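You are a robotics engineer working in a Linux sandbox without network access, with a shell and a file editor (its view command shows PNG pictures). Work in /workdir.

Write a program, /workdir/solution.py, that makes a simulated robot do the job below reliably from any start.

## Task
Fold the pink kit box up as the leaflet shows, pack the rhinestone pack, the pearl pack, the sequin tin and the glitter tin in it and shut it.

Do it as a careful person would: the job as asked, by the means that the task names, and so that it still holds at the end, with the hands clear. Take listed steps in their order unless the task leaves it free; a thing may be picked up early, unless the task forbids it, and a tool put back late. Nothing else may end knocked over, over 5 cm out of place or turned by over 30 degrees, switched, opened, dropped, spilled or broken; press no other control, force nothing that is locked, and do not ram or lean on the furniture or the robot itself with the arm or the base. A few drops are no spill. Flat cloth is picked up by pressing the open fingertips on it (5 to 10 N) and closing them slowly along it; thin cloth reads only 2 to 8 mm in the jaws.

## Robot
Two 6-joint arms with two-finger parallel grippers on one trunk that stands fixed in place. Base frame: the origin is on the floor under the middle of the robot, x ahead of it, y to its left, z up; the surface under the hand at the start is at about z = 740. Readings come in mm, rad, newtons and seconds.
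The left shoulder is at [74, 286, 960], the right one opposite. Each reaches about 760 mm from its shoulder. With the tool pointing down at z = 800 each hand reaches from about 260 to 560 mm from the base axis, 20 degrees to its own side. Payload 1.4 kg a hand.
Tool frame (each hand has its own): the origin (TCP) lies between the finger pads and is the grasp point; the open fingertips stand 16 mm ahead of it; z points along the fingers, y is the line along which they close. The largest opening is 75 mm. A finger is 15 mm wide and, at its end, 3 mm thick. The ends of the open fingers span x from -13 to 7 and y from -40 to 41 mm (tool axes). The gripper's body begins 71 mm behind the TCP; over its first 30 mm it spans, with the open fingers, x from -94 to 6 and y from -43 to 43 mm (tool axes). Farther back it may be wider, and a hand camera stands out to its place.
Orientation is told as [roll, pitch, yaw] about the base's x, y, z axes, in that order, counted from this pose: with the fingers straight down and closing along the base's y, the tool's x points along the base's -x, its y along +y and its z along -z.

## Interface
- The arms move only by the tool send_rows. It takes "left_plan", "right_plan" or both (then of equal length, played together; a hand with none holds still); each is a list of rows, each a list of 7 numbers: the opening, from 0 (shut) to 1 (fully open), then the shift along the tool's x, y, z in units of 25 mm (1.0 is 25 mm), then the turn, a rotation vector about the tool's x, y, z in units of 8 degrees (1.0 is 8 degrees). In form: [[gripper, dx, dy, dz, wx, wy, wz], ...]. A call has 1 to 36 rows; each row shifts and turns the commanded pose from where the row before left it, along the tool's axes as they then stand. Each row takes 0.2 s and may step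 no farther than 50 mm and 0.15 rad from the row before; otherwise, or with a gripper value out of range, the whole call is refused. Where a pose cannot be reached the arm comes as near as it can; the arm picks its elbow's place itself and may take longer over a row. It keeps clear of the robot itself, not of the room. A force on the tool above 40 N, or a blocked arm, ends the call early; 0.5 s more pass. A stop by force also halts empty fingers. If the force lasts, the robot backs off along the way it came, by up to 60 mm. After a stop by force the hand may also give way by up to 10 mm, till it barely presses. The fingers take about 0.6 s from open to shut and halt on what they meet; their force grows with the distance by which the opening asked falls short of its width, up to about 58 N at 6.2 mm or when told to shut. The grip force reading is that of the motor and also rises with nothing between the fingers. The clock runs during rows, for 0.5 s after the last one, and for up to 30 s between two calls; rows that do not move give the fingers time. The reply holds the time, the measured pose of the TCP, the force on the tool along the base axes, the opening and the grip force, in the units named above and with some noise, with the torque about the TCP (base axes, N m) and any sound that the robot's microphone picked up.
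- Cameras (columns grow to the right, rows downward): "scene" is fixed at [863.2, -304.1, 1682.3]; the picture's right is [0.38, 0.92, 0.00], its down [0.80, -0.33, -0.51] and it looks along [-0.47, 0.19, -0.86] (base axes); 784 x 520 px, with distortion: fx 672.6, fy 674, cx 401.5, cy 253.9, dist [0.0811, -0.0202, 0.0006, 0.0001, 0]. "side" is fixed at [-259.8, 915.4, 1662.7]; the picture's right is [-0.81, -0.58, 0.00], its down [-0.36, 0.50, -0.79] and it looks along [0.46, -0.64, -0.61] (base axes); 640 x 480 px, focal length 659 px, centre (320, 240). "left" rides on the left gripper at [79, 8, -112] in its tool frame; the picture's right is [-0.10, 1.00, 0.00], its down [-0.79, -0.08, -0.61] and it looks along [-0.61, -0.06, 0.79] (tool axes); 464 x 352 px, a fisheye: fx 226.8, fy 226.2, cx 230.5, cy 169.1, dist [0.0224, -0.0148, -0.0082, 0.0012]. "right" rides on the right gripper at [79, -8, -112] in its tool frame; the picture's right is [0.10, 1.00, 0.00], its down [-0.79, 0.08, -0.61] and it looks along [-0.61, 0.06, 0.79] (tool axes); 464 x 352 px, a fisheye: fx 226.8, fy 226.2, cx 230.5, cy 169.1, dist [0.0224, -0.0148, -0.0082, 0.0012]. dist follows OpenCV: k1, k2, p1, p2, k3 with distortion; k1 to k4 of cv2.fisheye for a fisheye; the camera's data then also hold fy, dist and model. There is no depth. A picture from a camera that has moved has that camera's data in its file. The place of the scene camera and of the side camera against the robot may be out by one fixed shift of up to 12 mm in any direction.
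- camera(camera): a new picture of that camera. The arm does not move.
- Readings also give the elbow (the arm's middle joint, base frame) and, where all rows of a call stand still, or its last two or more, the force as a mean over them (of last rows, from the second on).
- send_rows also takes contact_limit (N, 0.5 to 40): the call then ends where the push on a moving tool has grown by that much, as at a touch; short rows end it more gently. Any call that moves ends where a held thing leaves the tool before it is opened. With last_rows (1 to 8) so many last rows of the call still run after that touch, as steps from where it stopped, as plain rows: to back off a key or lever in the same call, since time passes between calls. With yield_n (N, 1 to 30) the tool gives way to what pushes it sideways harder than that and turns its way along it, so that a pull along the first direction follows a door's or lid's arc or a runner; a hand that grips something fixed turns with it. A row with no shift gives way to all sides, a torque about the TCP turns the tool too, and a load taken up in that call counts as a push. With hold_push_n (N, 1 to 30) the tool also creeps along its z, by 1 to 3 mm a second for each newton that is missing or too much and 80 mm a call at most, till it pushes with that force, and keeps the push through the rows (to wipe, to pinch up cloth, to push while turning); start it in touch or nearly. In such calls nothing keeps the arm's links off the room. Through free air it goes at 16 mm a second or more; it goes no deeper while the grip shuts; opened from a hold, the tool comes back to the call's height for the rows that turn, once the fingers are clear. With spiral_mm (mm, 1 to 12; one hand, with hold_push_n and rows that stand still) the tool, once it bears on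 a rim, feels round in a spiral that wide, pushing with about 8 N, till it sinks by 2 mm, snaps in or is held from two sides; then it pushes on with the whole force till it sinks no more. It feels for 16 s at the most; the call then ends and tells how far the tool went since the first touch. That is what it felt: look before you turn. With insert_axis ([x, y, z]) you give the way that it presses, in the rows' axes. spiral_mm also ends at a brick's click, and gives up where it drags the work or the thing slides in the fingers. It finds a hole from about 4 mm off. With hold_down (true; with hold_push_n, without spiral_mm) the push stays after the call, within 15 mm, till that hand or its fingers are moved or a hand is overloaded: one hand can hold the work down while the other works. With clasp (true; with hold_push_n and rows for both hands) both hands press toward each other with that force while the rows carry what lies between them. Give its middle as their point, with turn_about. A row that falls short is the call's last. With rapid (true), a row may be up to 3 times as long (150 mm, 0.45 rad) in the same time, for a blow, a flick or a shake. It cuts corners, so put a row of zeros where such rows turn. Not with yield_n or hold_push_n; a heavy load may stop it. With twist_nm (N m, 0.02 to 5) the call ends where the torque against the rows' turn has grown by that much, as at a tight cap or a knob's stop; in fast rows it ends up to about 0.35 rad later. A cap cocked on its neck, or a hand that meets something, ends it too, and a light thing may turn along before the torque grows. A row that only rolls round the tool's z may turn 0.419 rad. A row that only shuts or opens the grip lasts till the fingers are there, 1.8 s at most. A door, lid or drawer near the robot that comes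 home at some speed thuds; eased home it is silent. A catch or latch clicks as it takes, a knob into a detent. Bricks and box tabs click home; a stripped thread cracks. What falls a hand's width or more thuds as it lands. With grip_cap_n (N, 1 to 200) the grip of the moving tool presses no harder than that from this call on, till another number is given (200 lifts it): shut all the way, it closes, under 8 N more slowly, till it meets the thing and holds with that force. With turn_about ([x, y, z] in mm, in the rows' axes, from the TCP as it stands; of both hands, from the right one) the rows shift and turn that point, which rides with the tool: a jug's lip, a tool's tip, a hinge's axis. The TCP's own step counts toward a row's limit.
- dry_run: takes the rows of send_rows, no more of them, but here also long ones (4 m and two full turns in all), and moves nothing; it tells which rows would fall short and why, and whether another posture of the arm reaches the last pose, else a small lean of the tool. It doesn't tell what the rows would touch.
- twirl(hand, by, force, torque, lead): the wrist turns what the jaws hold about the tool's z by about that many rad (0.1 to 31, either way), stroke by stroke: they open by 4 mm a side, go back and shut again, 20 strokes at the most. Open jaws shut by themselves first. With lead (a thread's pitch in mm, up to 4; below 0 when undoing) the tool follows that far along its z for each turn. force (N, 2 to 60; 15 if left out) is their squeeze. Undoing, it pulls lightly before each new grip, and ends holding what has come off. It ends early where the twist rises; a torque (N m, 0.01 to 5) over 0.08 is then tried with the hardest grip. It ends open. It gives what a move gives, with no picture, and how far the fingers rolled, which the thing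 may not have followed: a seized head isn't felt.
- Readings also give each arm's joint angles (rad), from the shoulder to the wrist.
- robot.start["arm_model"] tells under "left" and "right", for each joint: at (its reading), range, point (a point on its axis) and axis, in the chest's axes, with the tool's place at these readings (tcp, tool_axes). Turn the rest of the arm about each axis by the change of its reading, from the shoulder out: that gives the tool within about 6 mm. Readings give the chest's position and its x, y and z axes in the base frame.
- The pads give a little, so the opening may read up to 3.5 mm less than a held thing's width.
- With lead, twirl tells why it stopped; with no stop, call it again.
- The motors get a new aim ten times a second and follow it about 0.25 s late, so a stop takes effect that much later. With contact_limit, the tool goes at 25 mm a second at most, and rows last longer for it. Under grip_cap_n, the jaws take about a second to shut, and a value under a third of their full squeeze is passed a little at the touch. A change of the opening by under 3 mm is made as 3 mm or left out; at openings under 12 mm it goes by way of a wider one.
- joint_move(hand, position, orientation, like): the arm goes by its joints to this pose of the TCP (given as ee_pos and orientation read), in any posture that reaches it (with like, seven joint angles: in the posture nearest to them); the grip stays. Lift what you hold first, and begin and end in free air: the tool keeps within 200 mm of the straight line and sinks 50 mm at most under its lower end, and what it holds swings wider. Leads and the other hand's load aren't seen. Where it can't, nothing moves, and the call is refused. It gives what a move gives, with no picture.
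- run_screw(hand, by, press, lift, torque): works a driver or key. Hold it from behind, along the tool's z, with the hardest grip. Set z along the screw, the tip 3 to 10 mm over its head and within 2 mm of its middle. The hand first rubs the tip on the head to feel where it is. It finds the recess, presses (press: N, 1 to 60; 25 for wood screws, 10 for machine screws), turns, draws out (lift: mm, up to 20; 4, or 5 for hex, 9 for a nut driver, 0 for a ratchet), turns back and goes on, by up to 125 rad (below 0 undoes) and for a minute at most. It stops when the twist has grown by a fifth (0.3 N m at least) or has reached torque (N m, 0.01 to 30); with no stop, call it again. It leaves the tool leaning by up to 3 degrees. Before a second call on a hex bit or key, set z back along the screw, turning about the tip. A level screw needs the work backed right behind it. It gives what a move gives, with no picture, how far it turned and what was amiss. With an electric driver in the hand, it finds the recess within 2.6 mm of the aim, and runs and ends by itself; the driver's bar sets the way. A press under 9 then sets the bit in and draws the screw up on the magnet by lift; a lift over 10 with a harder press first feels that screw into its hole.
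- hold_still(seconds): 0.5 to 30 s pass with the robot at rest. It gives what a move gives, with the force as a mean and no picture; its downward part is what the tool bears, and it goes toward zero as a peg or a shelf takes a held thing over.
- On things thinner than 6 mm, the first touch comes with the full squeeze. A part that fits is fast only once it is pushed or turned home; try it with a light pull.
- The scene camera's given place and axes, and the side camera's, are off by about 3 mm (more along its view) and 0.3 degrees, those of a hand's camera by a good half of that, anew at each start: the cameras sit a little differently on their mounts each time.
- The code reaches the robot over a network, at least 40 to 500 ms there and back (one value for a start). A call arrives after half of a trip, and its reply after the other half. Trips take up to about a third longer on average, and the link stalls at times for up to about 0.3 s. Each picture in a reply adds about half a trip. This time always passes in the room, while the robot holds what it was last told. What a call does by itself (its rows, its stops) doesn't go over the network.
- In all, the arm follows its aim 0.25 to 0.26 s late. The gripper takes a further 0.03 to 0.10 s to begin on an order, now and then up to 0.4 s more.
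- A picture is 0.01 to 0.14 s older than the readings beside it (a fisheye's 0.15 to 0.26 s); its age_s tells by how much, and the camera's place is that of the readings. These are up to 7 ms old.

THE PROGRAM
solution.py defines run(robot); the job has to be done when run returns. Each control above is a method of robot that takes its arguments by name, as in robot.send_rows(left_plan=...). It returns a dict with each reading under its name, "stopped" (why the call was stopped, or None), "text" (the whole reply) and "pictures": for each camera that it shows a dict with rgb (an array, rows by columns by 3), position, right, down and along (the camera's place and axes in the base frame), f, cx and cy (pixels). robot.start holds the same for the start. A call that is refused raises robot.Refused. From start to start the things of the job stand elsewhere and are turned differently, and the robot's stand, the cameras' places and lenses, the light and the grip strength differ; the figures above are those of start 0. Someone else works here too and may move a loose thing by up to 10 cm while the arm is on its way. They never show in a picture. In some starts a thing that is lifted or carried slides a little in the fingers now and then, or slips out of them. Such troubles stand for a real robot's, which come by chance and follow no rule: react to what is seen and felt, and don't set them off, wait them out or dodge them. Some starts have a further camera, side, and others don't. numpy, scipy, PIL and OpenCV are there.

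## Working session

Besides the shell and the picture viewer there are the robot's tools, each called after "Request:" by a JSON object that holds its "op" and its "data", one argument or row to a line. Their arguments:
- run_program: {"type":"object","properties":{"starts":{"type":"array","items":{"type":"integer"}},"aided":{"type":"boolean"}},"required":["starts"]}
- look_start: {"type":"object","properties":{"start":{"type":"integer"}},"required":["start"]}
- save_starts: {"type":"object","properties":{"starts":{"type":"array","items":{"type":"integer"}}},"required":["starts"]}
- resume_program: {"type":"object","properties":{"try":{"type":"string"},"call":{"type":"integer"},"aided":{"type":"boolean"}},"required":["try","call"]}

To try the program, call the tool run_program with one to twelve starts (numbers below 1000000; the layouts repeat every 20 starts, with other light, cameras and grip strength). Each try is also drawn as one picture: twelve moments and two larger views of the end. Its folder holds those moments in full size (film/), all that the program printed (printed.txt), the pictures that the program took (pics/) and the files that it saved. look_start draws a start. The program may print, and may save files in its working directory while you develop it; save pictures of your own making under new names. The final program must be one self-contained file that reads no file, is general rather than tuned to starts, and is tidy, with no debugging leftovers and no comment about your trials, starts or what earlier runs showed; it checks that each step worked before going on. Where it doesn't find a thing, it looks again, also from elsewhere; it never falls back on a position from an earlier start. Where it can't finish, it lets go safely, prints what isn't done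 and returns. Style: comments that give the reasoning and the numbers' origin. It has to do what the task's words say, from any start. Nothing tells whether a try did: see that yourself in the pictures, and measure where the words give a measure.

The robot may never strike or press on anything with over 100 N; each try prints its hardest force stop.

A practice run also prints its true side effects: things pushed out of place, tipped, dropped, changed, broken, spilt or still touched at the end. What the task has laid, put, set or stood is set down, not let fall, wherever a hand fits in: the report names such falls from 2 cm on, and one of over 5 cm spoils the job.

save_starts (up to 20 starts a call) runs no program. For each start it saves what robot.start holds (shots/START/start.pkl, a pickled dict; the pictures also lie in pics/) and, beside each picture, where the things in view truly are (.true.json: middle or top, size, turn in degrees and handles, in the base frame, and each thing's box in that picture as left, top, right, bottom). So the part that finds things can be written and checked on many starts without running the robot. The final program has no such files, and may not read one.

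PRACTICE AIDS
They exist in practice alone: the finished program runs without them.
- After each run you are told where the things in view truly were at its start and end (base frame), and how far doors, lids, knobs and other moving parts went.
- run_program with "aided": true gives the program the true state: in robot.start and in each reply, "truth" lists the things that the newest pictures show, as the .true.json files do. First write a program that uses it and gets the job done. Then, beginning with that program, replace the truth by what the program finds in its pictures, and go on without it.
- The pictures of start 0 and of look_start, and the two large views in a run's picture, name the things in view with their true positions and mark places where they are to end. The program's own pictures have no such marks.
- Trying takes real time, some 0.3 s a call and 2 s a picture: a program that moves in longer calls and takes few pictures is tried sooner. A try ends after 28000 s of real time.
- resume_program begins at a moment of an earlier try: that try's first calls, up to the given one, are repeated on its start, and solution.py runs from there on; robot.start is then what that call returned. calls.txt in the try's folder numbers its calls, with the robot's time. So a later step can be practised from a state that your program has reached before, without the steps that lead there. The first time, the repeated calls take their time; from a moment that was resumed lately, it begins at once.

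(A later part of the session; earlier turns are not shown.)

```bash
cd /workdir && cat src/07_rig.py src/08_start.py src/09_drag.py
```

```text
# ---------------------------------------------------------------- moving and looking

# One way to do a step: the arm, its poses and joint angles in turn, its opening, the numbers that were
# chosen, and the way in which the other hand holds the box meanwhile. A lower score is better.
Way = collections.namedtuple("Way", "score arm poses q width choice holder", defaults=[None])
AIM = unit([-0.3, 0, 0.95])  # in tool axes, the middle of what a hand's camera sees beyond the fingers


def best(ways, what):
    if not ways:
        raise Failed(f"no arm can {what}")
    return min(ways, key=lambda way: way.score)


def trunk_room(middles, radii):
    """How far the wrist and the hand stay from the bar that carries the arms."""
    return (np.hypot(np.maximum(middles[..., 0] - 162, 0), np.maximum(middles[..., 2] - 860, 0)) - radii)[..., 7:].min(-1)


class Rig:
    """Moves the arms and takes the pictures. It keeps what is known of the box, the board and the things."""

    def __init__(self, robot):
        self.robot = robot
        self.arms = self.left, self.right = Arm(robot.start, "left"), Arm(robot.start, "right")
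        self.eyes = {name: None for name in ("scene", "side") if name in robot.start["pictures"]}  # their true poses
        self.box = self.board = None
        self.things = kit()

    def other(self, arm):
        return self.right if arm is self.left else self.left

    def call(self, control, **arguments):
        reply = getattr(self.robot, control)(**arguments)
        for arm in self.arms:
            arm.read(reply)
        return reply

    def play(self, **options):
        """Sends the queued rows of both arms."""
        while arms := [arm for arm in self.arms if arm.queue]:
            count = min(36, max(len(arm.queue) for arm in arms))
            try:
                reply = self.call("send_rows", **{arm.hand + "_plan": arm.rows(count) for arm in arms}, **options)
                trouble = reply["stopped"] or next((reply[key] for key in reply if "out of reach" in key), None)
            except self.robot.Refused as refusal:
                trouble = str(refusal)
            if trouble:
                self.resync()
                raise (Slipped if "left the tool" in trouble else Stopped)(trouble)

    def resync(self):
        """Rows are relative, and after a stop their starting point is unknown. A move by joints sets it anew."""
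        for arm in self.arms:
            arm.rebase()
        for arm in self.arms:
            with contextlib.suppress(self.robot.Refused):
                self.call("joint_move", hand=arm.hand, position=arm.command[:3, 3].tolist(), like=np.insert(arm.motors, 2, 0).tolist(),
                          orientation=Rotation.from_matrix(arm.command[:3, :3] @ DOWN).as_euler("xyz").tolist())

    def wait(self, seconds):
        self.call("hold_still", seconds=seconds)

    def room(self, arm, middles, radii):
        """How far these balls stay from the robot's trunk and shoulder, the leaflet and the table."""
        x, y, z = np.moveaxis(middles, -1, 0)
        u, _, height = np.moveaxis(app(inv(self.board), middles), -1, 0)
        shoulder = (np.hypot(x - 70, y - arm.side * 295) - radii - 55)[..., 8:]
        leaflet = (BOARD[0] + 15 - u) * 0.9 + (height + 10) * 0.42 - radii  # it stands beyond the board and leans away
        table = (z - LEVEL - 1.5 - radii)[..., radii > 9]
        return np.min([trunk_room(middles, radii), shoulder.min(-1), leaflet.min(-1), table.min(-1)], 0)

    def card_room(self, box, middles, radii, but=()):
        """How far these balls stay from the box and from the things."""
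        things = [thing for thing in self.things if thing.T is not None and thing.name not in but]
        return np.min([box.room(middles, radii, but)] + [thing.room(box, middles, radii) for thing in things], 0)

    def mutual(self, arm, q, width, other_q, other_width):
        """How far the arms stay from each other, in truth and as the robot reckons, which guards only the wrists."""
        other, n = self.other(arm), len(ARM_BALLS) + 4
        (a, r), (b, s) = arm.balls(q, width, nominal=True), other.balls(other_q, other_width, nominal=True)
        return np.minimum(apart(*arm.balls(q, width), *other.balls(other_q, other_width)),
                          apart(a[..., :n, :], r[:n], b[..., :n, :], s[:n]))

    def ways(self, arm, G, cost, width, boxes, choices, but=(), push=0, near=slice(None)):
        """Those of the candidates G, each a series of poses, that are in reach and clear: the best first.

        The poses picked by near are checked against the boxes, but for the panels that are to be touched."""
        q, spare = arm.ik(G)
        k = np.flatnonzero(spare.min(1) > 0.08)
        if not len(k):
            return []
        q, spare = q[k], spare[k].min(1)
        middles, radii = arm.balls(q, width)
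        # The robot checks the command against its trunk, and to push, the command lies beyond the hand.
        commanded = trunk_room(*arm.balls(q + arm.give(q, -push * Z), width, nominal=True)) - 5
        room = np.minimum(self.room(arm, middles, radii), commanded).min(1)
        card = np.min([self.card_room(box, middles[:, near], radii, but) for box in boxes], (0, 2))
        score = (cost[k] + 60 * short(spare, 0.3) + 0.5 * short(room, 20) + 10 * short(room, 6)
                 + 2 * short(card, 8) + 20 * short(card, 1))
        return [Way(score[i], arm, G[k[i]], q[i], width, [c[k[i]] for c in choices])
                for i in np.argsort(score) if room[i] > 0 and card[i] > -1]

    def pairs(self, workers, holders):
        """The best of the workers' ways, each with the best holder's way that keeps clear of it."""
        pairs, holders = [], holders[:400]
        q, scores = np.array([holder.q[-1] for holder in holders]), np.array([holder.score for holder in holders])
        for way in workers[:14] if holders else []:
            if any(pair.score < way.score + scores[0] for pair in pairs):
                break
            clear = np.min([self.mutual(holders[0].arm, q, holders[0].width, at, way.width) for at in way.q[::-2]], 0)
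            total = way.score + scores + 0.4 * short(clear, 30) + 10 * short(clear, 10)
            if clear[total.argmin()] > 0:
                pairs.append(way._replace(score=total.min(), holder=holders[total.argmin()]))
        return pairs

    def travel(self, arm, G, grip=None, floor=830):
        """Up, over and down to G by the lowest way that is clear. The fingertips end 12 mm below the hand's balls."""
        other, width, start = self.other(arm), max(arm.grip, grip or 0), arm.goal

        def lowest(q):
            middles, radii = arm.balls(q, 75)
            return (middles[:, 2] - radii).min()

        def clearance(path):
            """Where the way begins or ends close to something, it only has to lead away from that."""
            q = np.array(path)
            balls, places = arm.balls(q, width), arm.fk(q)[:, :3, 3]
            clear = np.min([self.room(arm, *balls), self.card_room(self.box, *balls) - 12,
                            self.mutual(arm, q, width, other.q, other.width)], 0)
            excused = [short(clear[end] + 0.1 * np.linalg.norm(places - places[end], axis=1), 15) for end in (0, -1)]
            return (clear + np.maximum(*excused)).min()

        def above(T, height, pull):
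            """Far out, the arm gets higher only by drawing in."""
            return shift(short(lowest(arm.ik(T)[0]), height) * (Z + pull * unit((arm.foot - T[:3, 3]) * [1, 1, 0]))) @ T

        found = []
        for rise, aside, pull in sorted(itertools.product((0, 35, 80, 140, 210), (0, 0.15, 0.32, 0.5), (0, 0.7)),
                                        key=lambda c: c[0] + 350 * c[1] + 30 * c[2]):
            with contextlib.suppress(Failed):
                high = above(G, floor + rise, pull)
                up, down = arm.line(start, above(start, floor + rise, pull), 25), arm.line(high, G, 20)
                middle = (up[-1] + arm.ik(high)[0]) / 2
                middle[0] += arm.sign[0] * arm.side * aside
                while lowest(middle) < floor + rise and middle[1] > arm.limits[1, 0] + 0.1:
                    middle[1] -= 0.04
                over = arm.swing(up[-1], middle) + arm.swing(middle, arm.ik(high)[0])
                clear = clearance([arm.q_goal] + up + over + down)
                found.append((clear - 0.01 * rise, up, over, down))
                if clear > 12:
                    break
        clear, up, over, down = max(found, key=lambda way: way[0], default=(-1, [], [], []))
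        if clear < 0:
            raise Failed(f"no clear way for the {arm.hand} arm to {G[:3, 3].round()}")
        arm.add(up, 0 * Z).add(over, grip=grip).add(down).touch = TIP
        self.play()

    def park(self, *arms):
        """High up on its own side, where it neither hides the box nor is in the other arm's way."""
        for arm in arms:
            G = pose(lean(180 + arm.side * 10, arm.side * 10, 10), [300, arm.side * 400 + 30, 930])
            if gap(arm.goal, G)[0] > 25:
                self.travel(arm, G)

    def grip(self, way):
        """Comes in along the fingers and shuts them on a wall."""
        self.travel(way.arm, way.poses[0], way.width)
        way.arm.to(way.poses[1], 12).to(grip=0, rows=4)
        self.play()

    def release(self, arm, opening, back=55):
        """Ends the push first, since the hand would drop as the fingers open, and draws back along them."""
        arm.to(push=0 * Z).to(grip=opening, rows=3).to(arm.goal @ shift(-back * Z), 15)
        self.play()

    def let_go(self):
        """Takes both hands off whatever they may touch."""
        for arm in self.arms:
            arm.cancel()
        for arm in self.arms:
            for back in (60, 30, 10):
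                with contextlib.suppress(Failed):
                    if arm.push.any() or self.box and self.card_room(self.box, *arm.balls(arm.q, arm.width)) < 30:
                        self.release(arm, min(75, arm.width + 18), back)
                    break
                arm.cancel()

    @contextlib.contextmanager
    def recovering(self):
        try:
            yield
        except Failed as trouble:
            print("letting go:", trouble)
            self.let_go()

    def prepare(self, camera, picture):
        view = View(picture, [np.concatenate(parts) for parts in zip(*(arm.balls(arm.q, arm.width) for arm in self.arms))])
        if camera not in self.eyes:
            arm = self.left if camera == "left" else self.right
            view.T = view.given = arm.pose @ inv(arm.nominal(arm.motors)) @ view.T
            view.doubt = (1.5, 0.004)
        elif self.eyes[camera] is not None:
            view.T = view.given = self.eyes[camera]
            view.doubt = (0.4, 0.0006)
        return view

    def view(self, camera):
        if camera not in self.eyes:
            self.wait(0.5)  # a hand's picture is older than the readings
        return self.prepare(camera, self.call("camera", camera=camera)["pictures"][camera])

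    def fixed_views(self):
        return [self.view(camera) for camera in self.eyes]

    def peer(self, point, offset):
        """A picture of this point by whichever hand's camera gets nearest to that offset from it."""
        ways = []
        for arm in self.arms:
            azimuth = heading(point - arm.foot)
            turn, toward, by, back = grid(np.arange(-120, 121, 20), [-60, 0, 60], [0, 15, 30], [0, 50, 100])
            R, eye = lean(azimuth + 180 + turn, azimuth + toward, by), point + offset - np.outer(back, np.r_[polar(1, azimuth), 0])
            off_aim = np.degrees(np.arccos(np.clip((R @ AIM * unit(point - eye)).sum(1), -1, 1)))
            G = pose(R, eye - R @ arm.mount[:3, 3])
            cost = 0.5 * off_aim + 0.15 * back + 0.02 * abs(turn) + 0.02 * np.linalg.norm(G[:, :3, 3] - arm.goal[:3, 3], axis=1)
            ways += self.ways(arm, np.stack([G @ shift(30 * Z), G], 1), cost, 75, [self.box], [])[:1]
        way = best(ways, "look there")
        self.park(self.other(way.arm))
        self.travel(way.arm, way.poses[-1], 75)
        return self.view(way.arm.hand)

    def look(self, views=(), *doubts, only=NAMES):
        """Finds the box anew. Each doubt is a list of ways in which some of its creases may now stand."""
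        views = list(views) + self.fixed_views()
        named = {name for choices in doubts for name in choices[0]}
        sure = [name for name in only if not any(name in carried(n) for n in named)]
        box, share = fit_box(self.box, views, [], 10, (14, 8, 4, 2), sure)
        if share < 0.55:  # it may have been moved
            for view in views:
                view.T = view.given
            elsewhere, more = fit_box(search_box(views, self.box, 130, 30), views, [], 10, (14, 8, 4, 2), sure)
            box, share = fit_box(elsewhere if more > share + 0.1 else box, views, [], 4, (4, 2), sure)
        if share < 0.3:
            raise Failed("the box is not seen")
        for choices in doubts:
            box = best_choice(box, views, choices)
        fitted, _ = fit_box(box, views, [name for name in only if name in named or box.angles[name] > 3], 4, (5, 3, 2), only)
        self.box = Box(fitted.T, box.angles | {name: max(0.0, fitted.angles[name]) for name in named})
        return views


def tries(count, complaint):
    yield from range(count)
    raise Failed(complaint)


# ---------------------------------------------------------------- getting ready

def find_blank(rig):
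    """Finds the blank and the board. The fixed cameras' poses are fitted to the blank, which thus sets the frame."""
    views = [rig.prepare(camera, rig.robot.start["pictures"][camera]) for camera in rig.eyes]
    rig.box = search_box(views, Box(shift([400, 100, LEVEL])), 300, 90)
    rig.board = search_board(views, rig.box)
    for tried in tries(3, "the blank is not seen"):
        for arm in rig.arms:  # out of the cameras' way, and elsewhere each time
            rig.travel(arm, pose(lean(180), [300 - 30 * tried, arm.side * (400 + 50 * tried) + 30, 930 + 30 * tried]))
        views = rig.fixed_views()
        rig.box, share = fit_box(search_box(views, Box(shift([400, 100, LEVEL])), 300, 90), views, [], 30, (12, 6, 3, 2))
        if share > 0.55:
            rig.eyes = {camera: view.T for camera, view in zip(rig.eyes, views)}
            rig.board = search_board(views, rig.box)
            for thing in rig.things:
                thing.find(views, rig.board, rig.box)
            return


def shoot(rig, arm):
    """Adds what a picture of the flat blank tells about this arm's errors."""
    view = rig.view(arm.hand)
    expected, view.doubt = view.given, (20, 0.06)
    for search_first in (False, True):
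        view.T = expected
        view.given = rig.box.T @ inv(search_box([view], rig.box, 70, 15).T) @ expected if search_first else expected
        _, share = fit_box(rig.box, [view], [], 0.01, (30, 20, 12, 6, 3, 2, 2))
        if share > 0.7 and len(view.edges(rig.box)["at"]) > 80:
            arm.shots.append((arm.motors, arm.way, view.T @ inv(arm.mount), pose_weight(view, rig.box, arm.mount)))
            return arm.calibrate()


def calibrate(rig, arm):
    """Shows the hand's camera the blank from postures like those of the work; high up while the errors are unknown."""
    other, draw = rig.other(arm), np.random.default_rng(0).uniform
    rig.park(other)
    for _ in tries(20, f"the {arm.hand} hand's camera does not see the blank"):
        if len(arm.shots) >= 11:
            return
        with rig.recovering():
            # The fixed cameras tell whether the blank has stayed. If so, their noise is not taken over.
            before = rig.box
            for _ in tries(500, "no posture to look from"):
                p = app(rig.box.T, [draw(-130, 130), draw(-170, 250 if arm.side > 0 else 100), 150 if len(arm.shots) < 3 else draw(55, 110)])
                azimuth = heading(p - arm.foot)
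                G = pose(lean(azimuth + 180 + draw(-80, 80), azimuth + draw(-70, 70), draw(0, 45)), p)
                q, spare = arm.ik(G)
                if spare > 0.2 and min(rig.room(arm, *arm.balls(q, 75)), rig.mutual(arm, q, 75, other.q, 75)) > 40:
                    break
            rig.travel(arm, G, floor=800)
            rig.look()
            distance, angle = gap(before.T, rig.box.T)
            if distance < 3 and angle < 0.015:
                rig.box = before
            shoot(rig, arm)


def find_thing(rig, thing):
    """Looks for it with the fixed cameras, then from above the box and from along the board."""
    rig.park(*rig.arms)
    if thing.find(rig.look(), rig.board, rig.box):
        return
    for point in [app(rig.board, [0, v, 0]) for v in (-240, -420)] + [rig.box.T[:3, 3], app(rig.board, [0, 250, 0])]:
        with rig.recovering():
            if thing.find([rig.peer(point, 300 * Z)] + rig.fixed_views(), rig.board, rig.box):
                return
    raise Failed(f"the {thing.name} is not seen")


def get_ready(rig):
    find_blank(rig)
    for arm in (rig.right, rig.left):
        calibrate(rig, arm)
    for thing in rig.things:
        if thing.T is None:
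            find_thing(rig, thing)


# ---------------------------------------------------------------- holding and sliding the box

SIDES = ["left side", "right side"]
ROLLS = [0, -10, 10, -20, 20, -30, 30]


def jaws_at(F, y, flip, roll, tilt, width, x, z):
    """The jaws across a crease F, with the tip of the inner pad at (x, y, z).

    Tilt leans the fingers to point outward, roll leans them along the crease, flip turns the hand round."""
    y, flip, roll, tilt, width, x, z = np.broadcast_arrays(y, flip, roll, tilt, width, x, z)
    upright = lean(90 * flip)
    R = spin(1, -np.radians(tilt)) @ spin(0, np.radians(roll)) @ upright
    corner = np.where(roll == 0, -2.5, np.where(roll * flip < 0, 5, -10))  # the lowest place on the fingertip's end
    tip = np.stack([corner, -np.sign(upright[..., 0, 1]) * width / 2, 16 + 0 * corner], -1)
    return F @ pose(R, np.stack([x, y, z], -1) - (R @ tip[..., None])[..., 0])


def side_grips(rig, arm, box, name, then, places, height=18):
    """Ways to take a side by its faces, and then to give the box each of these motions and the side each angle."""
    F = box.crease(name)
    v, flip, roll = grid(places, [1, -1], ROLLS)
    upright = jaws_at(F, v * np.sign(F[:3, 1] @ box.T[:3, 1]), flip, roll, 0, 0, 0, height)
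    G = [motion @ hinged(F, angle - 90) @ upright for motion, angle in [(np.eye(4), box.angles[name])] + then]
    G = np.stack([G[0] @ shift(-50 * Z)] + G, 1)
    reach = arm.ik(G[:, -1] @ shift(-55 * Z))[1]  # to draw back at the end
    cost = 0.1 * abs(roll) + 0.1 * abs(v - places[0]) + 500 * short(reach, 0.08)
    return rig.ways(arm, G, cost, 28, [box], [[name] * len(v)], but=[name, "base"], near=slice(2))


def plan_drag(rig, T):
    """The box is slid by a side that is up, with that side 2 mm off the board. The grip is above what is packed."""
    box, ways = rig.box, []
    motions = [shift(2 * Z) @ between(box.T, T, t) @ inv(box.T) for t in (0, 0.5, 1)] + [T @ inv(box.T)]
    for arm, name in itertools.product(rig.arms, SIDES):
        if box.angles[name] > 55:
            ways += side_grips(rig, arm, box, name, [(motion, box.angles[name]) for motion in motions], [0, 25, -25], 24)[:1]
    return best(ways, "slide the box there")


def drag(rig, T):
    way = plan_drag(rig, T)
    rig.park(rig.other(way.arm))
    rig.grip(way)
    for G in way.poses[2:]:
        way.arm.to(G, 8)
    rig.play()
    rig.box = Box(T, rig.box.angles)
    rig.release(way.arm, way.width)
    rig.look([rig.view(way.arm.hand)])


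def sites(rig, middle):
    """Places on the board to which the box can slide without meeting anything, the nearest to the middle first."""
    box = rig.box
    u, v, yaw = grid(np.arange(-75, 76, 15), np.arange(-300, 161, 15), [0, -10, 10])
    T = rig.board @ pose(spin(2, np.radians(yaw)), np.column_stack([u, v, 0 * u]))
    T = T[np.argsort(np.linalg.norm(T[:, :2, 3] - middle, axis=1) + 3 * abs(yaw))]
    shape = Box(np.eye(4), box.angles)
    corners = app(T, np.vstack(list(shape.outlines().values())))
    raised = np.where(corners[..., 2] > LEVEL + 20, corners[..., 0], np.inf)
    T = T[(app(inv(rig.board), corners)[..., 0].max(1) < BOARD[0] + 22) & (raised.min(1) > 185)]  # the leaflet and the trunk
    loose = [app(thing.T, thing.corners[::2] * [1, 1, 0]) for thing in rig.things if thing.T is not None and thing.in_box is None]
    points = np.vstack(loose + [np.zeros(3)])
    for site in T:
        room = shape.room(app(inv(between(box.T, site, np.linspace(0, 1, 9))), points), np.full(len(points), 9))
        if room.min() > min(12, room[0] - 1):
            yield site


def score(plan, box):
    try:
        return plan(box).score
    except Failed:
        return np.inf


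def choose_site(rig, plan, middle=(400, 80), good=14):
    """The score of the place at which the plan works best, and that place: None if the box had better stay."""
    found = [(score(plan, rig.box), None)]
    for site in itertools.islice(sites(rig, middle), 300) if max(rig.box.angles[name] for name in SIDES) > 55 else []:
        if found[-1][0] < good or len(found) > 12:
            break
        if (there := score(plan, Box(site, rig.box.angles))) < np.inf:
            with contextlib.suppress(Failed):
                found.append((there + 0.2 * plan_drag(rig, site).score, site))
    return min(found, key=lambda place: place[0] + (0 if place[1] is None else 8))


def bring(rig, plan, middle=(400, 80), good=14):
    """The plan's way, after the box has been slid to a better place for it if need be."""
    if choose_site(rig, plan, middle, good)[1] is not None:
        rig.park(*rig.arms)
        views = rig.look()
        for thing in rig.things:  # someone may have moved them
            if thing.in_box is None:
                thing.find(views, rig.board, rig.box)
        if (site := choose_site(rig, plan, middle, good)[1]) is not None:
            drag(rig, site)
    return plan(rig.box)
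```

```bash
cd /workdir && cat src/10_flaps.py src/11_front.py
```

```text
# ---------------------------------------------------------------- the sides, the lid's wings and its flap

# A crease springs back to about 0.6 of the angle at which it was held for some seconds.
# Each flap: its length, where along the crease it can be pinched, the angle it is to keep, the angle it is bent to.
# The sides go no farther, as their ears then meet the walls. The wings must pass inside the sides.
Flap = collections.namedtuple("Flap", "length places rest peak")
FLAPS = {"left side": Flap(53, [0, -28, 28, -55, 55], 81, 146), "right side": Flap(53, [0, -28, 28, -55, 55], 81, 146),
         "left lid wing": Flap(45.5, [-10, 5, -25], 87, 152), "right lid wing": Flap(45.5, [10, -5, 25], 87, 152),
         "lid flap": Flap(46.3, [0, -15, 15], 55, 104)}
PIN = 22  # N on the inner fingertip: less lets the blank creep, and the robot stops at 40
LEAD = 103  # mm that the command may run ahead of the hand before the robot takes the arm for blocked


def profile(length, angle):
    """A flap seen along its crease: points up its outer face, and last the inner corner of its edge."""
    along, across = polar(1, angle), polar(1.5, angle + 90)
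    return np.vstack([np.outer(np.linspace(0, length, 50), along) - across, length * along + across])


def pin_depth(length, angle):
    """How far inside the crease the inner fingertip stands: close for lifting, far in to leave room for bending over."""
    return min(14 if angle < 20 else 20 if angle < 40 else 58, 68 - profile(length, angle)[:, 0].max())


def plan_pinch(rig, box, name):
    flap, F, angle = FLAPS[name], box.crease(name), box.angles[name]
    depth = pin_depth(flap.length, angle)
    tops = [17] if angle < 3.5 else [36, 30, 24] if angle < 40 else [32, 26, 20]  # how far the hand tilts
    y, flip, roll, top = grid(flap.places, [1, -1], [0, -12, 12, -24, 24], tops)
    G = np.stack([jaws_at(F, y, flip, roll, tilt, width, x, z) for tilt, width, x, z in
                  ((-2, 75, -depth, 1.5), (top, 55, -depth, 4), (top, 75, -depth, 4), (0, 75, -min(depth, 25), 80))], 1)
    # The board has to back the inner fingertip, and the outer one too while that gropes for a low edge.
    backed = inside(rig.board, app(F, np.column_stack([0 * y + (flap.length if angle < 8 else -depth), y, 0 * y])))
    k, ways = np.flatnonzero(backed > 14), []
    for arm in rig.arms if len(k) else []:
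        arm.touch = TIP
        q = arm.ik(G[k])[0][:, :3]
        pressing = q + arm.give(q, -18 * Z)
        spare = np.minimum(pressing - arm.limits[:, 0], arm.limits[:, 1] - pressing).min((1, 2))
        turn = np.abs(q[:, 0, 5] - arm.q_goal[5]) if gap(arm.goal, F)[0] < 200 else 0
        cost = (0.2 * abs(roll[k]) + 0.02 * abs(y[k] - flap.places[0]) + 0.7 * (max(tops) - top[k]) + 300 * short(spare, 0.06) + turn
                + 1.5 * short(LEAD, arm.lead(q[:, 1], -(PIN if angle < 25 else 18) * Z)) + 0.2 * short(70, arm.lead(q[:, 0], -PIN * Z)))
        ways += rig.ways(arm, G[k], cost, 75, [box], [y[k], flip[k], roll[k], top[k]], but=[name, PANELS[name][0]], push=PIN)[:1]
    return best(ways, f"pinch the {name}")


def plan_flap(rig, box, name):
    """The hardest of the pinches that this flap still needs."""
    angles = [box.angles[name]] + [angle for angle in (10, 30, 70) if angle > box.angles[name] + 5]
    return max((plan_pinch(rig, box.folded({name: angle}), name) for angle in angles), key=lambda way: way.score)


class Pinch:
    """One hand folds a flap: its inner fingertip pins the card down, and the hand tilts and closes about that tip.

    The card is too light to stay down while a crease bends, so the same hand has to hold it."""

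    def __init__(self, rig, name):
        way = plan_pinch(rig, rig.box, name)
        self.rig, self.name, self.arm = rig, name, way.arm
        self.y, self.flip, self.roll, self.top = way.choice
        self.F, self.length, self.angle = rig.box.crease(name), FLAPS[name].length, rig.box.angles[name]
        self.depth = pin_depth(self.length, self.angle)
        edge = profile(self.length, self.angle)
        self.tilt = -2.3 if edge[-2, 1] < 6 else 0  # for a low edge, the outer tip goes down to the board
        self.width = min(72, self.depth + edge[:, 0].max())
        self.inner_tip = app(inv(self.at(0, 75, 0)), app(self.F, [0, self.y, 0]))

    def at(self, tilt, width, depth, up=0):
        return jaws_at(self.F, self.y, self.flip, self.roll, tilt, width, -depth, self.heel(tilt) + up)

    @staticmethod
    def heel(tilt):
        """The pad's tip rises as the finger, 3 mm thick, rolls on to its back."""
        return 1.5 + 3 * max(0, math.sin(math.radians(tilt)))

    def in_jaws(self, angle, tilt):
        """The flap's profile as (across the jaws, up the pads) from the inner fingertip."""
        return (profile(self.length, angle) - [-self.depth, self.heel(tilt)]) @ spin(2, math.radians(tilt))[:2, :2]

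    def press(self, G, step, share, **more):
        """Queues a move with the card pinned. The share is that of the inner finger in bearing the push."""
        arm = self.arm
        arm.touch = self.inner_tip * [1, share * self.width / 75, 1]
        return arm.to(G, step, -Z * PIN * min(1, LEAD / arm.lead(arm.ik(G)[0], -PIN * Z)), **more)

    def hover(self, G):
        distance, angle = gap(self.arm.goal, G)
        if distance > 170 or angle > 0.6 or self.arm.goal[2, 3] < LEVEL + 75:
            self.rig.park(self.rig.other(self.arm))
            self.rig.travel(self.arm, G, 75)
        else:
            self.arm.to(G, 20, grip=75)
            self.rig.play()

    def inspect(self):
        """From straight above, a low flap's angle hardly shows, so a second picture is taken from its inner side."""
        views = []
        for depths in ((130, 90), (min(self.depth, 25),)):
            depth = next((depth for depth in depths if self.rig.ways(
                self.arm, self.at(0, 75, depth, 75)[None, None], np.zeros(1), 75, [self.rig.box], [])), None)
            if depth is not None:
                self.hover(self.at(0, 75, depth, 75))
                views.append(self.rig.view(self.arm.hand))
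        self.rig.look(views, any_angle(self.name))

    def lift(self):
        """The outer pad grips the flap's edge by friction and carries it up as the hand tilts."""
        arm, flat = self.arm, self.angle < 3.5
        edge = self.in_jaws(self.angle, self.tilt)[-2]
        for _ in range(6):  # the jaws follow no step under 3 mm
            self.width -= 3.05
            self.press(self.at(self.tilt, self.width + 1, self.depth - 1), 3, 0.7, grip=self.width, rows=2).to()
            self.rig.play()
            if arm.squeeze >= 9.5:
                break
        bite, weak = edge[0] - self.width, 0
        for self.tilt in np.linspace(self.tilt, self.top, math.ceil((self.top - self.tilt) / 5) + 1)[1:]:
            while self.in_jaws(self.angle, self.tilt)[-2, 1] < max(0, edge[1]) and self.angle < 110:
                self.angle += 0.5
            # The squeeze fades as the flap rises. But on the very end of the pad, closing would knock the edge off.
            needed = self.in_jaws(self.angle, self.tilt)[-2, 0] - bite
            if not flat and (needed < self.width - 2.5 and arm.squeeze < 12 or arm.squeeze < 6.5):
                self.width = max(8, min(needed, self.width - 3.05))
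            self.press(self.at(self.tilt, self.width + 1, self.depth - 1), 30, 1, grip=self.width, rows=2).to(rows=3 if self.tilt > 12 else 1)
            self.rig.play()
            weak = weak + 1 if arm.squeeze < 2 else 0
            if weak == 2 or flat and arm.squeeze < 6.3:
                break

    def bend_over(self, peak):
        """The outer finger pushes the flap's face over, toward the inner one."""
        start, peak = self.angle, max(self.angle + 1, min(peak, 110 + 1.25 * self.depth))
        for angle in np.linspace(start, peak, math.ceil((peak - start) / 6) + 1)[1:]:
            tilt = self.top * min(1, (angle - start) / max(105 - start, 25))
            if angle > 110:  # the outer fingertip must stay on the flap
                tilt = min(tilt, heading(self.in_jaws(angle, 0)[31]))
            flap = self.in_jaws(angle, tilt)
            if flap[:, 0].min() < 2:
                break
            self.angle, self.tilt, self.width = angle, tilt, flap[flap[:, 1] > -0.5, 0].max()
            self.press(self.at(tilt, self.width, self.depth), 20, np.interp(angle, [120, 170], [1, 0]), grip=self.width)
        self.rig.play()

    def fold(self, peak, hold):
        rig, arm, start = self.rig, self.arm, self.angle
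        opening = min(75, self.width + 9)
        self.hover(self.at(self.tilt, opening, self.depth, 75))
        arm.to(self.at(self.tilt, opening, self.depth, 60), 15, grip=opening).to(self.at(self.tilt, opening, self.depth, 7), 12)
        arm.to(self.at(self.tilt, opening, self.depth), 3, -3 * Z)
        self.press(arm.goal, 3, 0.15 if self.tilt < 0 else 1)
        with contextlib.suppress(Slipped):
            self.lift() if start < 40 else self.bend_over(peak)
            if start > 12 or arm.squeeze > 2:
                rig.wait(hold)
        rig.box = rig.box.folded({self.name: max(start, min(0.6 * self.angle, 0.65 * (self.angle - 11)))})
        # The flap springs back against the outer finger, so the card stays pinned until the jaws are open.
        tilt = min(30, max(self.tilt, 25) if self.angle > 140 else self.tilt)
        arm.touch = self.inner_tip
        arm.to(self.at(tilt, self.width, self.depth), 10, -10 * Z).to(self.at(tilt, 75, self.depth), 10, grip=75, rows=2)
        arm.to(self.at(min(tilt, 15), 75, self.depth, 8), 12, 0 * Z).to(self.at(0, 75, min(self.depth, 25), 75), 15)
        rig.play()


def raise_flap(rig, name):
    """Pinch by pinch, since each one takes the flap some 40 degrees beyond where it then stays."""
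    flap, bends = FLAPS[name], 0
    for _ in tries(18, f"the {name} does not stay up"):
        with rig.recovering():
            if rig.box.angles[name] < 40 or score(lambda box: plan_pinch(rig, box, name), rig.box) == np.inf:
                bring(rig, lambda box: plan_flap(rig, box, name), good=16 if rig.box.angles[name] < 3.5 else 30)
            Pinch(rig, name).inspect()
            if rig.box.angles[name] >= flap.rest - 2 * max(0, bends - 2):
                return
            pinch = Pinch(rig, name)
            peak = flap.peak + 5 * max(0, bends - 1)
            bends += pinch.angle > flap.rest - 20
            pinch.fold(peak, 7 + 2 * bends)


def raise_sides(rig):
    """The handier side first: once it is up, the box can be slid by it."""
    for name in sorted(SIDES, key=lambda name: score(lambda box: plan_flap(rig, box, name), rig.box)):
        raise_flap(rig, name)


# ---------------------------------------------------------------- the ears and the front wall

EARS = ["left back ear", "right back ear", "left front ear", "right front ear"]
FRONT = ["front wall", "wall top", "inner wall"]
LOCKED = dict(zip(FRONT, (89.5, 82, 97)))
FRONT_STATES = [LOCKED] + [dict(zip(FRONT, (wall, top, 0.4 * top))) for wall, top in zip(*grid(np.arange(0, 92, 4.0), np.arange(0, 100, 10.0)))]
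# The shut fingers' outline, up to the height of a wall, in tool axes.
FINGERS = np.array([[x, s * (3 + 0.25 * (16 - z)), z] for x_low, z in ((-10, 16), (-13, 10), (-16, 4), (-20, -3), (-25, -9), (-30, -15), (-36, -21))
                    for x in (5, x_low) for s in (1, -1)])


def leans(arm, point, turns, tilts):
    """Tool axes for working at this point, with the turn and the lean of each."""
    turn, toward, by = grid(turns, np.arange(-90, 91, 30), tilts)
    k, azimuth = (by > 0) | (toward == 0), heading(point - arm.foot)
    return lean(azimuth + 180 + turn[k], azimuth + toward[k], by[k]), turn[k], by[k]


def pins(rig, arm, boxes):
    """Ways to pin the blank to the board with the shut fingertips, on the parts that still lie flat."""
    points = app(boxes[0].T, [(u, s * v, 1.5) for s in (1, -1) for u, v in ((0, 175), (-55, 175), (55, 175), (0, 115), (0, 60))])
    points = points[inside(rig.board, points) > 10]
    R, turn, by = leans(arm, boxes[0].T[:3, 3], np.arange(-90, 91, 30), [0, 12, 24, 36, 48])
    corners = np.array([[x, y, 16] for x in (-10, 5) for y in (-3, 3)]) @ np.swapaxes(R, 1, 2)
    weight = np.exp(2 * (corners[..., 2:].min(1, keepdims=True) - corners[..., 2:]))
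    lowest = (corners * weight).sum(1) / weight.sum(1)
    i, j = grid(np.arange(len(R)), np.arange(len(points)))
    G = np.stack([pose(R[i], points[j] - lowest[i] + z * Z) for z in (60, 8, 0)], 1)
    return rig.ways(arm, G, (0.15 * by + (by / 20) ** 2 + 0.01 * abs(turn))[i], 0, boxes, [], push=16)


def ear_poses(F, R, angles):
    """The shut fingers against an ear's outer face, 38 mm from its crease F and reaching down to its middle."""
    outline = (FINGERS - TIP) @ np.swapaxes(R, 1, 2)
    low = outline @ (F[:3, 1] * np.sign(F[2, 1])) < 25  # the part that is below the ear's upper edge
    poses = []
    for angle in angles:
        along, across = (F[:3, ::2] @ polar(1, angle + more) for more in (0, 90))
        tip = (F[:3, 3] + np.outer(38 - (outline @ along * low).sum(1) / low.sum(1), along)
               - np.outer(1.5 + np.where(low, outline @ across, -99).max(1), across))
        poses.append(pose(R, tip - R @ TIP))
    return np.stack(poses, 1)


def plan_ear(rig, box, name, peak):
    F, pairs = box.crease(name), []
    for arm in rig.arms:
        R, turn, by = leans(arm, F[:3, 3], np.arange(-105, 106, 15), [0, 10, 20, 30, 40])
        G = ear_poses(F, R, np.linspace(box.angles[name] - 16, peak, 12))
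        G = np.concatenate([shift(45 * Z) @ G[:, :1], G], 1)
        cost = 0.25 * by + 0.01 * abs(turn) + 500 * short(arm.ik(shift(50 * Z) @ G[:, 6])[1], 0.08)
        if pushers := rig.ways(arm, G, cost, 0, [box, box.folded({PANELS[name][0]: 93})], [], but=[name]):
            pairs += rig.pairs(pushers, pins(rig, rig.other(arm), [box, box.folded({name: 90})]))
    return best(pairs, f"fold the {name}")


def fold_ear(rig, name):
    """An ear that stays under 87 degrees stands in the way of its wall, so it is bent nearly flat against its side."""
    side = PANELS[name][0]
    for tried in tries(5, f"the {name} does not stay in"):
        with rig.recovering():
            if tried:
                point = app(rig.box.crease(name), [0, 0, 20])
                rig.look([rig.peer(point, 220 * Z + 60 * rig.box.crease(name)[:3, 0])], any_angle(side, 50, 96), any_angle(name))
                if rig.box.angles[name] >= 89 - 2 * tried:
                    return
            way = bring(rig, lambda box: plan_ear(rig, box, name, 162 + 3 * tried), good=25)
            arm, holder = way.arm, way.holder.arm
            rig.park(arm)
            rig.travel(holder, way.holder.poses[0], 0)
            holder.to(way.holder.poses[1], 15).to(way.holder.poses[2], 4, -3 * Z).to(push=-16 * Z)
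            rig.play()
            rig.travel(arm, way.poses[0], 0)
            for G in way.poses[1:]:
                arm.to(G, 12)
            rig.play()
            rig.wait(8)
            rig.box = rig.box.folded({name: 92})
            for G in way.poses[-2:5:-1]:
                arm.to(G, 12)
            arm.to(shift(50 * Z) @ arm.goal, 15)
            rig.play()
            rig.release(holder, 0, 60)


def fold_ears(rig):
    for name in EARS:
        fold_ear(rig, name)


def look_at_front(rig):
    """From above and a little aside, the walls' edges show as lines one behind the other."""
    offset = rig.box.T[:3, :3] @ [-70, -30, 260]
    rig.look([rig.peer(app(rig.box.T, [0, -100, 20]), offset)], FRONT_STATES, any_angle("inner wall"),
             *[any_angle(name, 50, 96) for name in SIDES])


def along_crease(rig, arm, box, name, path, width, but, **more):
    """Ways to take the inner fingertip across the middle of a crease. Each step of the path: x, z, tilt, opening."""
    flip, roll = grid([1, -1], ROLLS[:5])
    G = np.stack([jaws_at(box.crease(name), 0, flip, roll, tilt, opening, x, z) for x, z, tilt, opening in path], 1)
    return rig.ways(arm, G, 0.4 * abs(roll), width, [box], [flip, roll], but=but, **more)


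def plan_raise(rig, box):
    """One hand tips the blank up by a side, about the lid's end, so that a finger of the other gets under the front."""
    sweep = [(135, 75, -50, 0), (135, 26, -50, 0), (95, 26, -50, 0), (55, 32, -50, 0), (22, 42, -45, 0), (4, 46, -38, 0)]
    pairs = []
    for arm in rig.arms:
        holders = []
        for name in SIDES:
            angle = min(box.angles[name], 75)
            then = [(rolled(box.T, 349, -7), angle), (np.eye(4), angle), (np.eye(4), 92)]
            holders += side_grips(rig, rig.other(arm), box, name, then, [45, 30, 0])
        workers = along_crease(rig, arm, box, "front wall", sweep, 0, FRONT + EARS[2:])
        pairs += rig.pairs(workers, sorted(holders, key=lambda way: way.score))
    return best(pairs, "raise the front wall")


def raise_front(rig):
    for tried in tries(5, "the front wall does not stay up"):
        with rig.recovering():
            if tried:
                look_at_front(rig)
                if rig.box.angles["front wall"] > 40:
                    return
            way = bring(rig, lambda box: plan_raise(rig, box), good=25)
            arm, holder, sweep, hold = way.arm, way.holder.arm, way.poses, way.holder.poses
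            inward = -1.5 * rig.box.crease("front wall")[:3, 0]
            rig.park(arm)
            rig.grip(way.holder)
            holder.to(hold[2], 8)
            rig.play()
            rig.travel(arm, sweep[0], 0)
            arm.to(sweep[1], 12).to(sweep[2], 8)
            rig.play()
            holder.to(hold[3], 6).to(push=-12 * Z)
            arm.to(sweep[3], 7)
            rig.play()
            arm.to(sweep[4], 8, inward)
            rig.play()
            holder.to(hold[4], 5)
            arm.to(sweep[5], 6)
            rig.play()
            rig.wait(6)
            rig.box = rig.box.folded(dict(zip(FRONT, (52, 8, 2))) | {way.holder.choice[0]: 80})
            arm.to(sweep[4], 8, 0 * Z).to(sweep[3], 8).to(sweep[2], 12).to(sweep[0], 15)
            rig.play()
            rig.release(holder, way.holder.width)


# The inner fingertip's way over the front wall and down its inner side, which takes the inner wall along:
# x and z from the crease, tilt, opening, then the push inward and down.
ROLL_OVER = [(-8, 80, -22, 65, 1, 0), (-25, 72, -15, 65, 2, 2), (-34, 56, -10, 65, 2, 4), (-32, 42, -5, 55, 1, 6),
             (-29, 30, 0, 36, 0, 7), (-26, 12, 0, 30, 0, 7), (-16, 6, 0, 19, 0, 4)]


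def plan_roll(rig, box):
    """The side that leans out more is held upright, or its ear would stand above the front wall's upper crease."""
    start = min(box.angles["front wall"], 70) - 14
    entry = [(*polar(130, start + 8), -50, 0)] + [(*polar(80, angle), np.clip(angle - 92, -54, -22), 0) for angle in np.linspace(start, 96, 5)]
    path = entry + [step[:4] for step in ROLL_OVER] + [(-3.5, 85, 0, 35)]
    side, pairs = min(SIDES, key=box.angles.get), []
    for arm in rig.arms:
        workers = along_crease(rig, arm, box, "front wall", path, 45, FRONT + EARS[2:] + ["base"], push=10)
        pairs += rig.pairs(workers, side_grips(rig, rig.other(arm), box, side, [(np.eye(4), 90)], [45, 30, 0]))
    return best(pairs, "roll the inner wall over")


def straighten(rig, name):
    """Bending an ear pushes its side out. Pushed upright, the side comes back to the best angle that it has had."""
    def plan(box):
        return best([way for arm in rig.arms for way in side_grips(rig, arm, box, name, [(np.eye(4), 93)], [0, 30, -30])], f"grip the {name}")

    way = bring(rig, plan)
    rig.park(rig.other(way.arm))
    rig.grip(way)
    way.arm.to(way.poses[2], 5).to(push=-12 * Z)
    rig.play()
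    rig.wait(4)
    rig.box = rig.box.folded({name: 80})
    rig.release(way.arm, way.width)


def roll_over(rig, way):
    arm, holder, F = way.arm, way.holder.arm, rig.box.crease("front wall")

    def move(x, z, tilt, width, inward, down, grip=None, step=6, rows=1, **options):
        """The inner wall slips from the fingers as it snaps round, which the robot reports with a stop."""
        with contextlib.suppress(Slipped):
            holder.to(way.holder.poses[2], 5, -12 * Z)
            arm.to(jaws_at(F, 0, *way.choice, tilt, width, x, z), step, -inward * F[:3, 0] - down * Z, width if grip is None else grip, rows)
            rig.play(**options)

    rig.park(arm)
    rig.grip(way.holder)
    holder.to(way.holder.poses[2], 5).to(push=-12 * Z)
    rig.play()
    rig.travel(arm, way.poses[0], 0)
    for G in way.poses[1:6]:
        arm.to(G, 8)
    more = 0
    for x, z, tilt, width, inward, down in ROLL_OVER:
        move(x, z, tilt, width, inward, down + more, rows=4)
        while arm.lag()[2] > 6 and down + more < 20:
            more += 3
            move(x, z, tilt, width, inward, down + more)
    move(-3.5, 6, 0, 0, 0, 3, step=3, rows=3)
    rig.wait(2)
    # The tabs now stand just above their slots. A light grip that slides down both walls takes them in.
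    for squeeze, push in ((10, 15), (16, 20)):
        move(-10.5, 14, 0, 14, 0, 0, rows=3)
        move(-10.5, 36, 0, 14, 0, 0)
        move(-3.5, 36, 0, 0, 0, 0, rows=6, grip_cap_n=squeeze)
        move(-3.5, 22, 0, 0, 0, push, step=3)
        rig.wait(1)
        arm.to(push=0 * Z)
    arm.to(grip=30, rows=3)
    rig.play(grip_cap_n=200)
    rig.box = rig.box.folded(LOCKED | dict.fromkeys(SIDES + EARS[2:], 89.5))
    rig.release(arm, 30, 60)
    rig.release(holder, way.holder.width)


def lock_front(rig):
    """Unlocked, the front wall springs back by 30 degrees or more."""
    for tried in tries(5, "the front wall does not lock"):
        with rig.recovering():
            if tried:
                look_at_front(rig)
                angles = rig.box.angles
                if angles["front wall"] > 82 and angles["wall top"] + angles["inner wall"] > 150:
                    rig.box = rig.box.folded(LOCKED | dict.fromkeys(SIDES + EARS[2:], 89.5))
                    return
            if rig.box.angles["front wall"] < 35:
                raise_front(rig)
            if rig.box.angles[free := max(SIDES, key=rig.box.angles.get)] < 77 or tried:
                straighten(rig, free)
            roll_over(rig, bring(rig, lambda box: plan_roll(rig, box)))
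```

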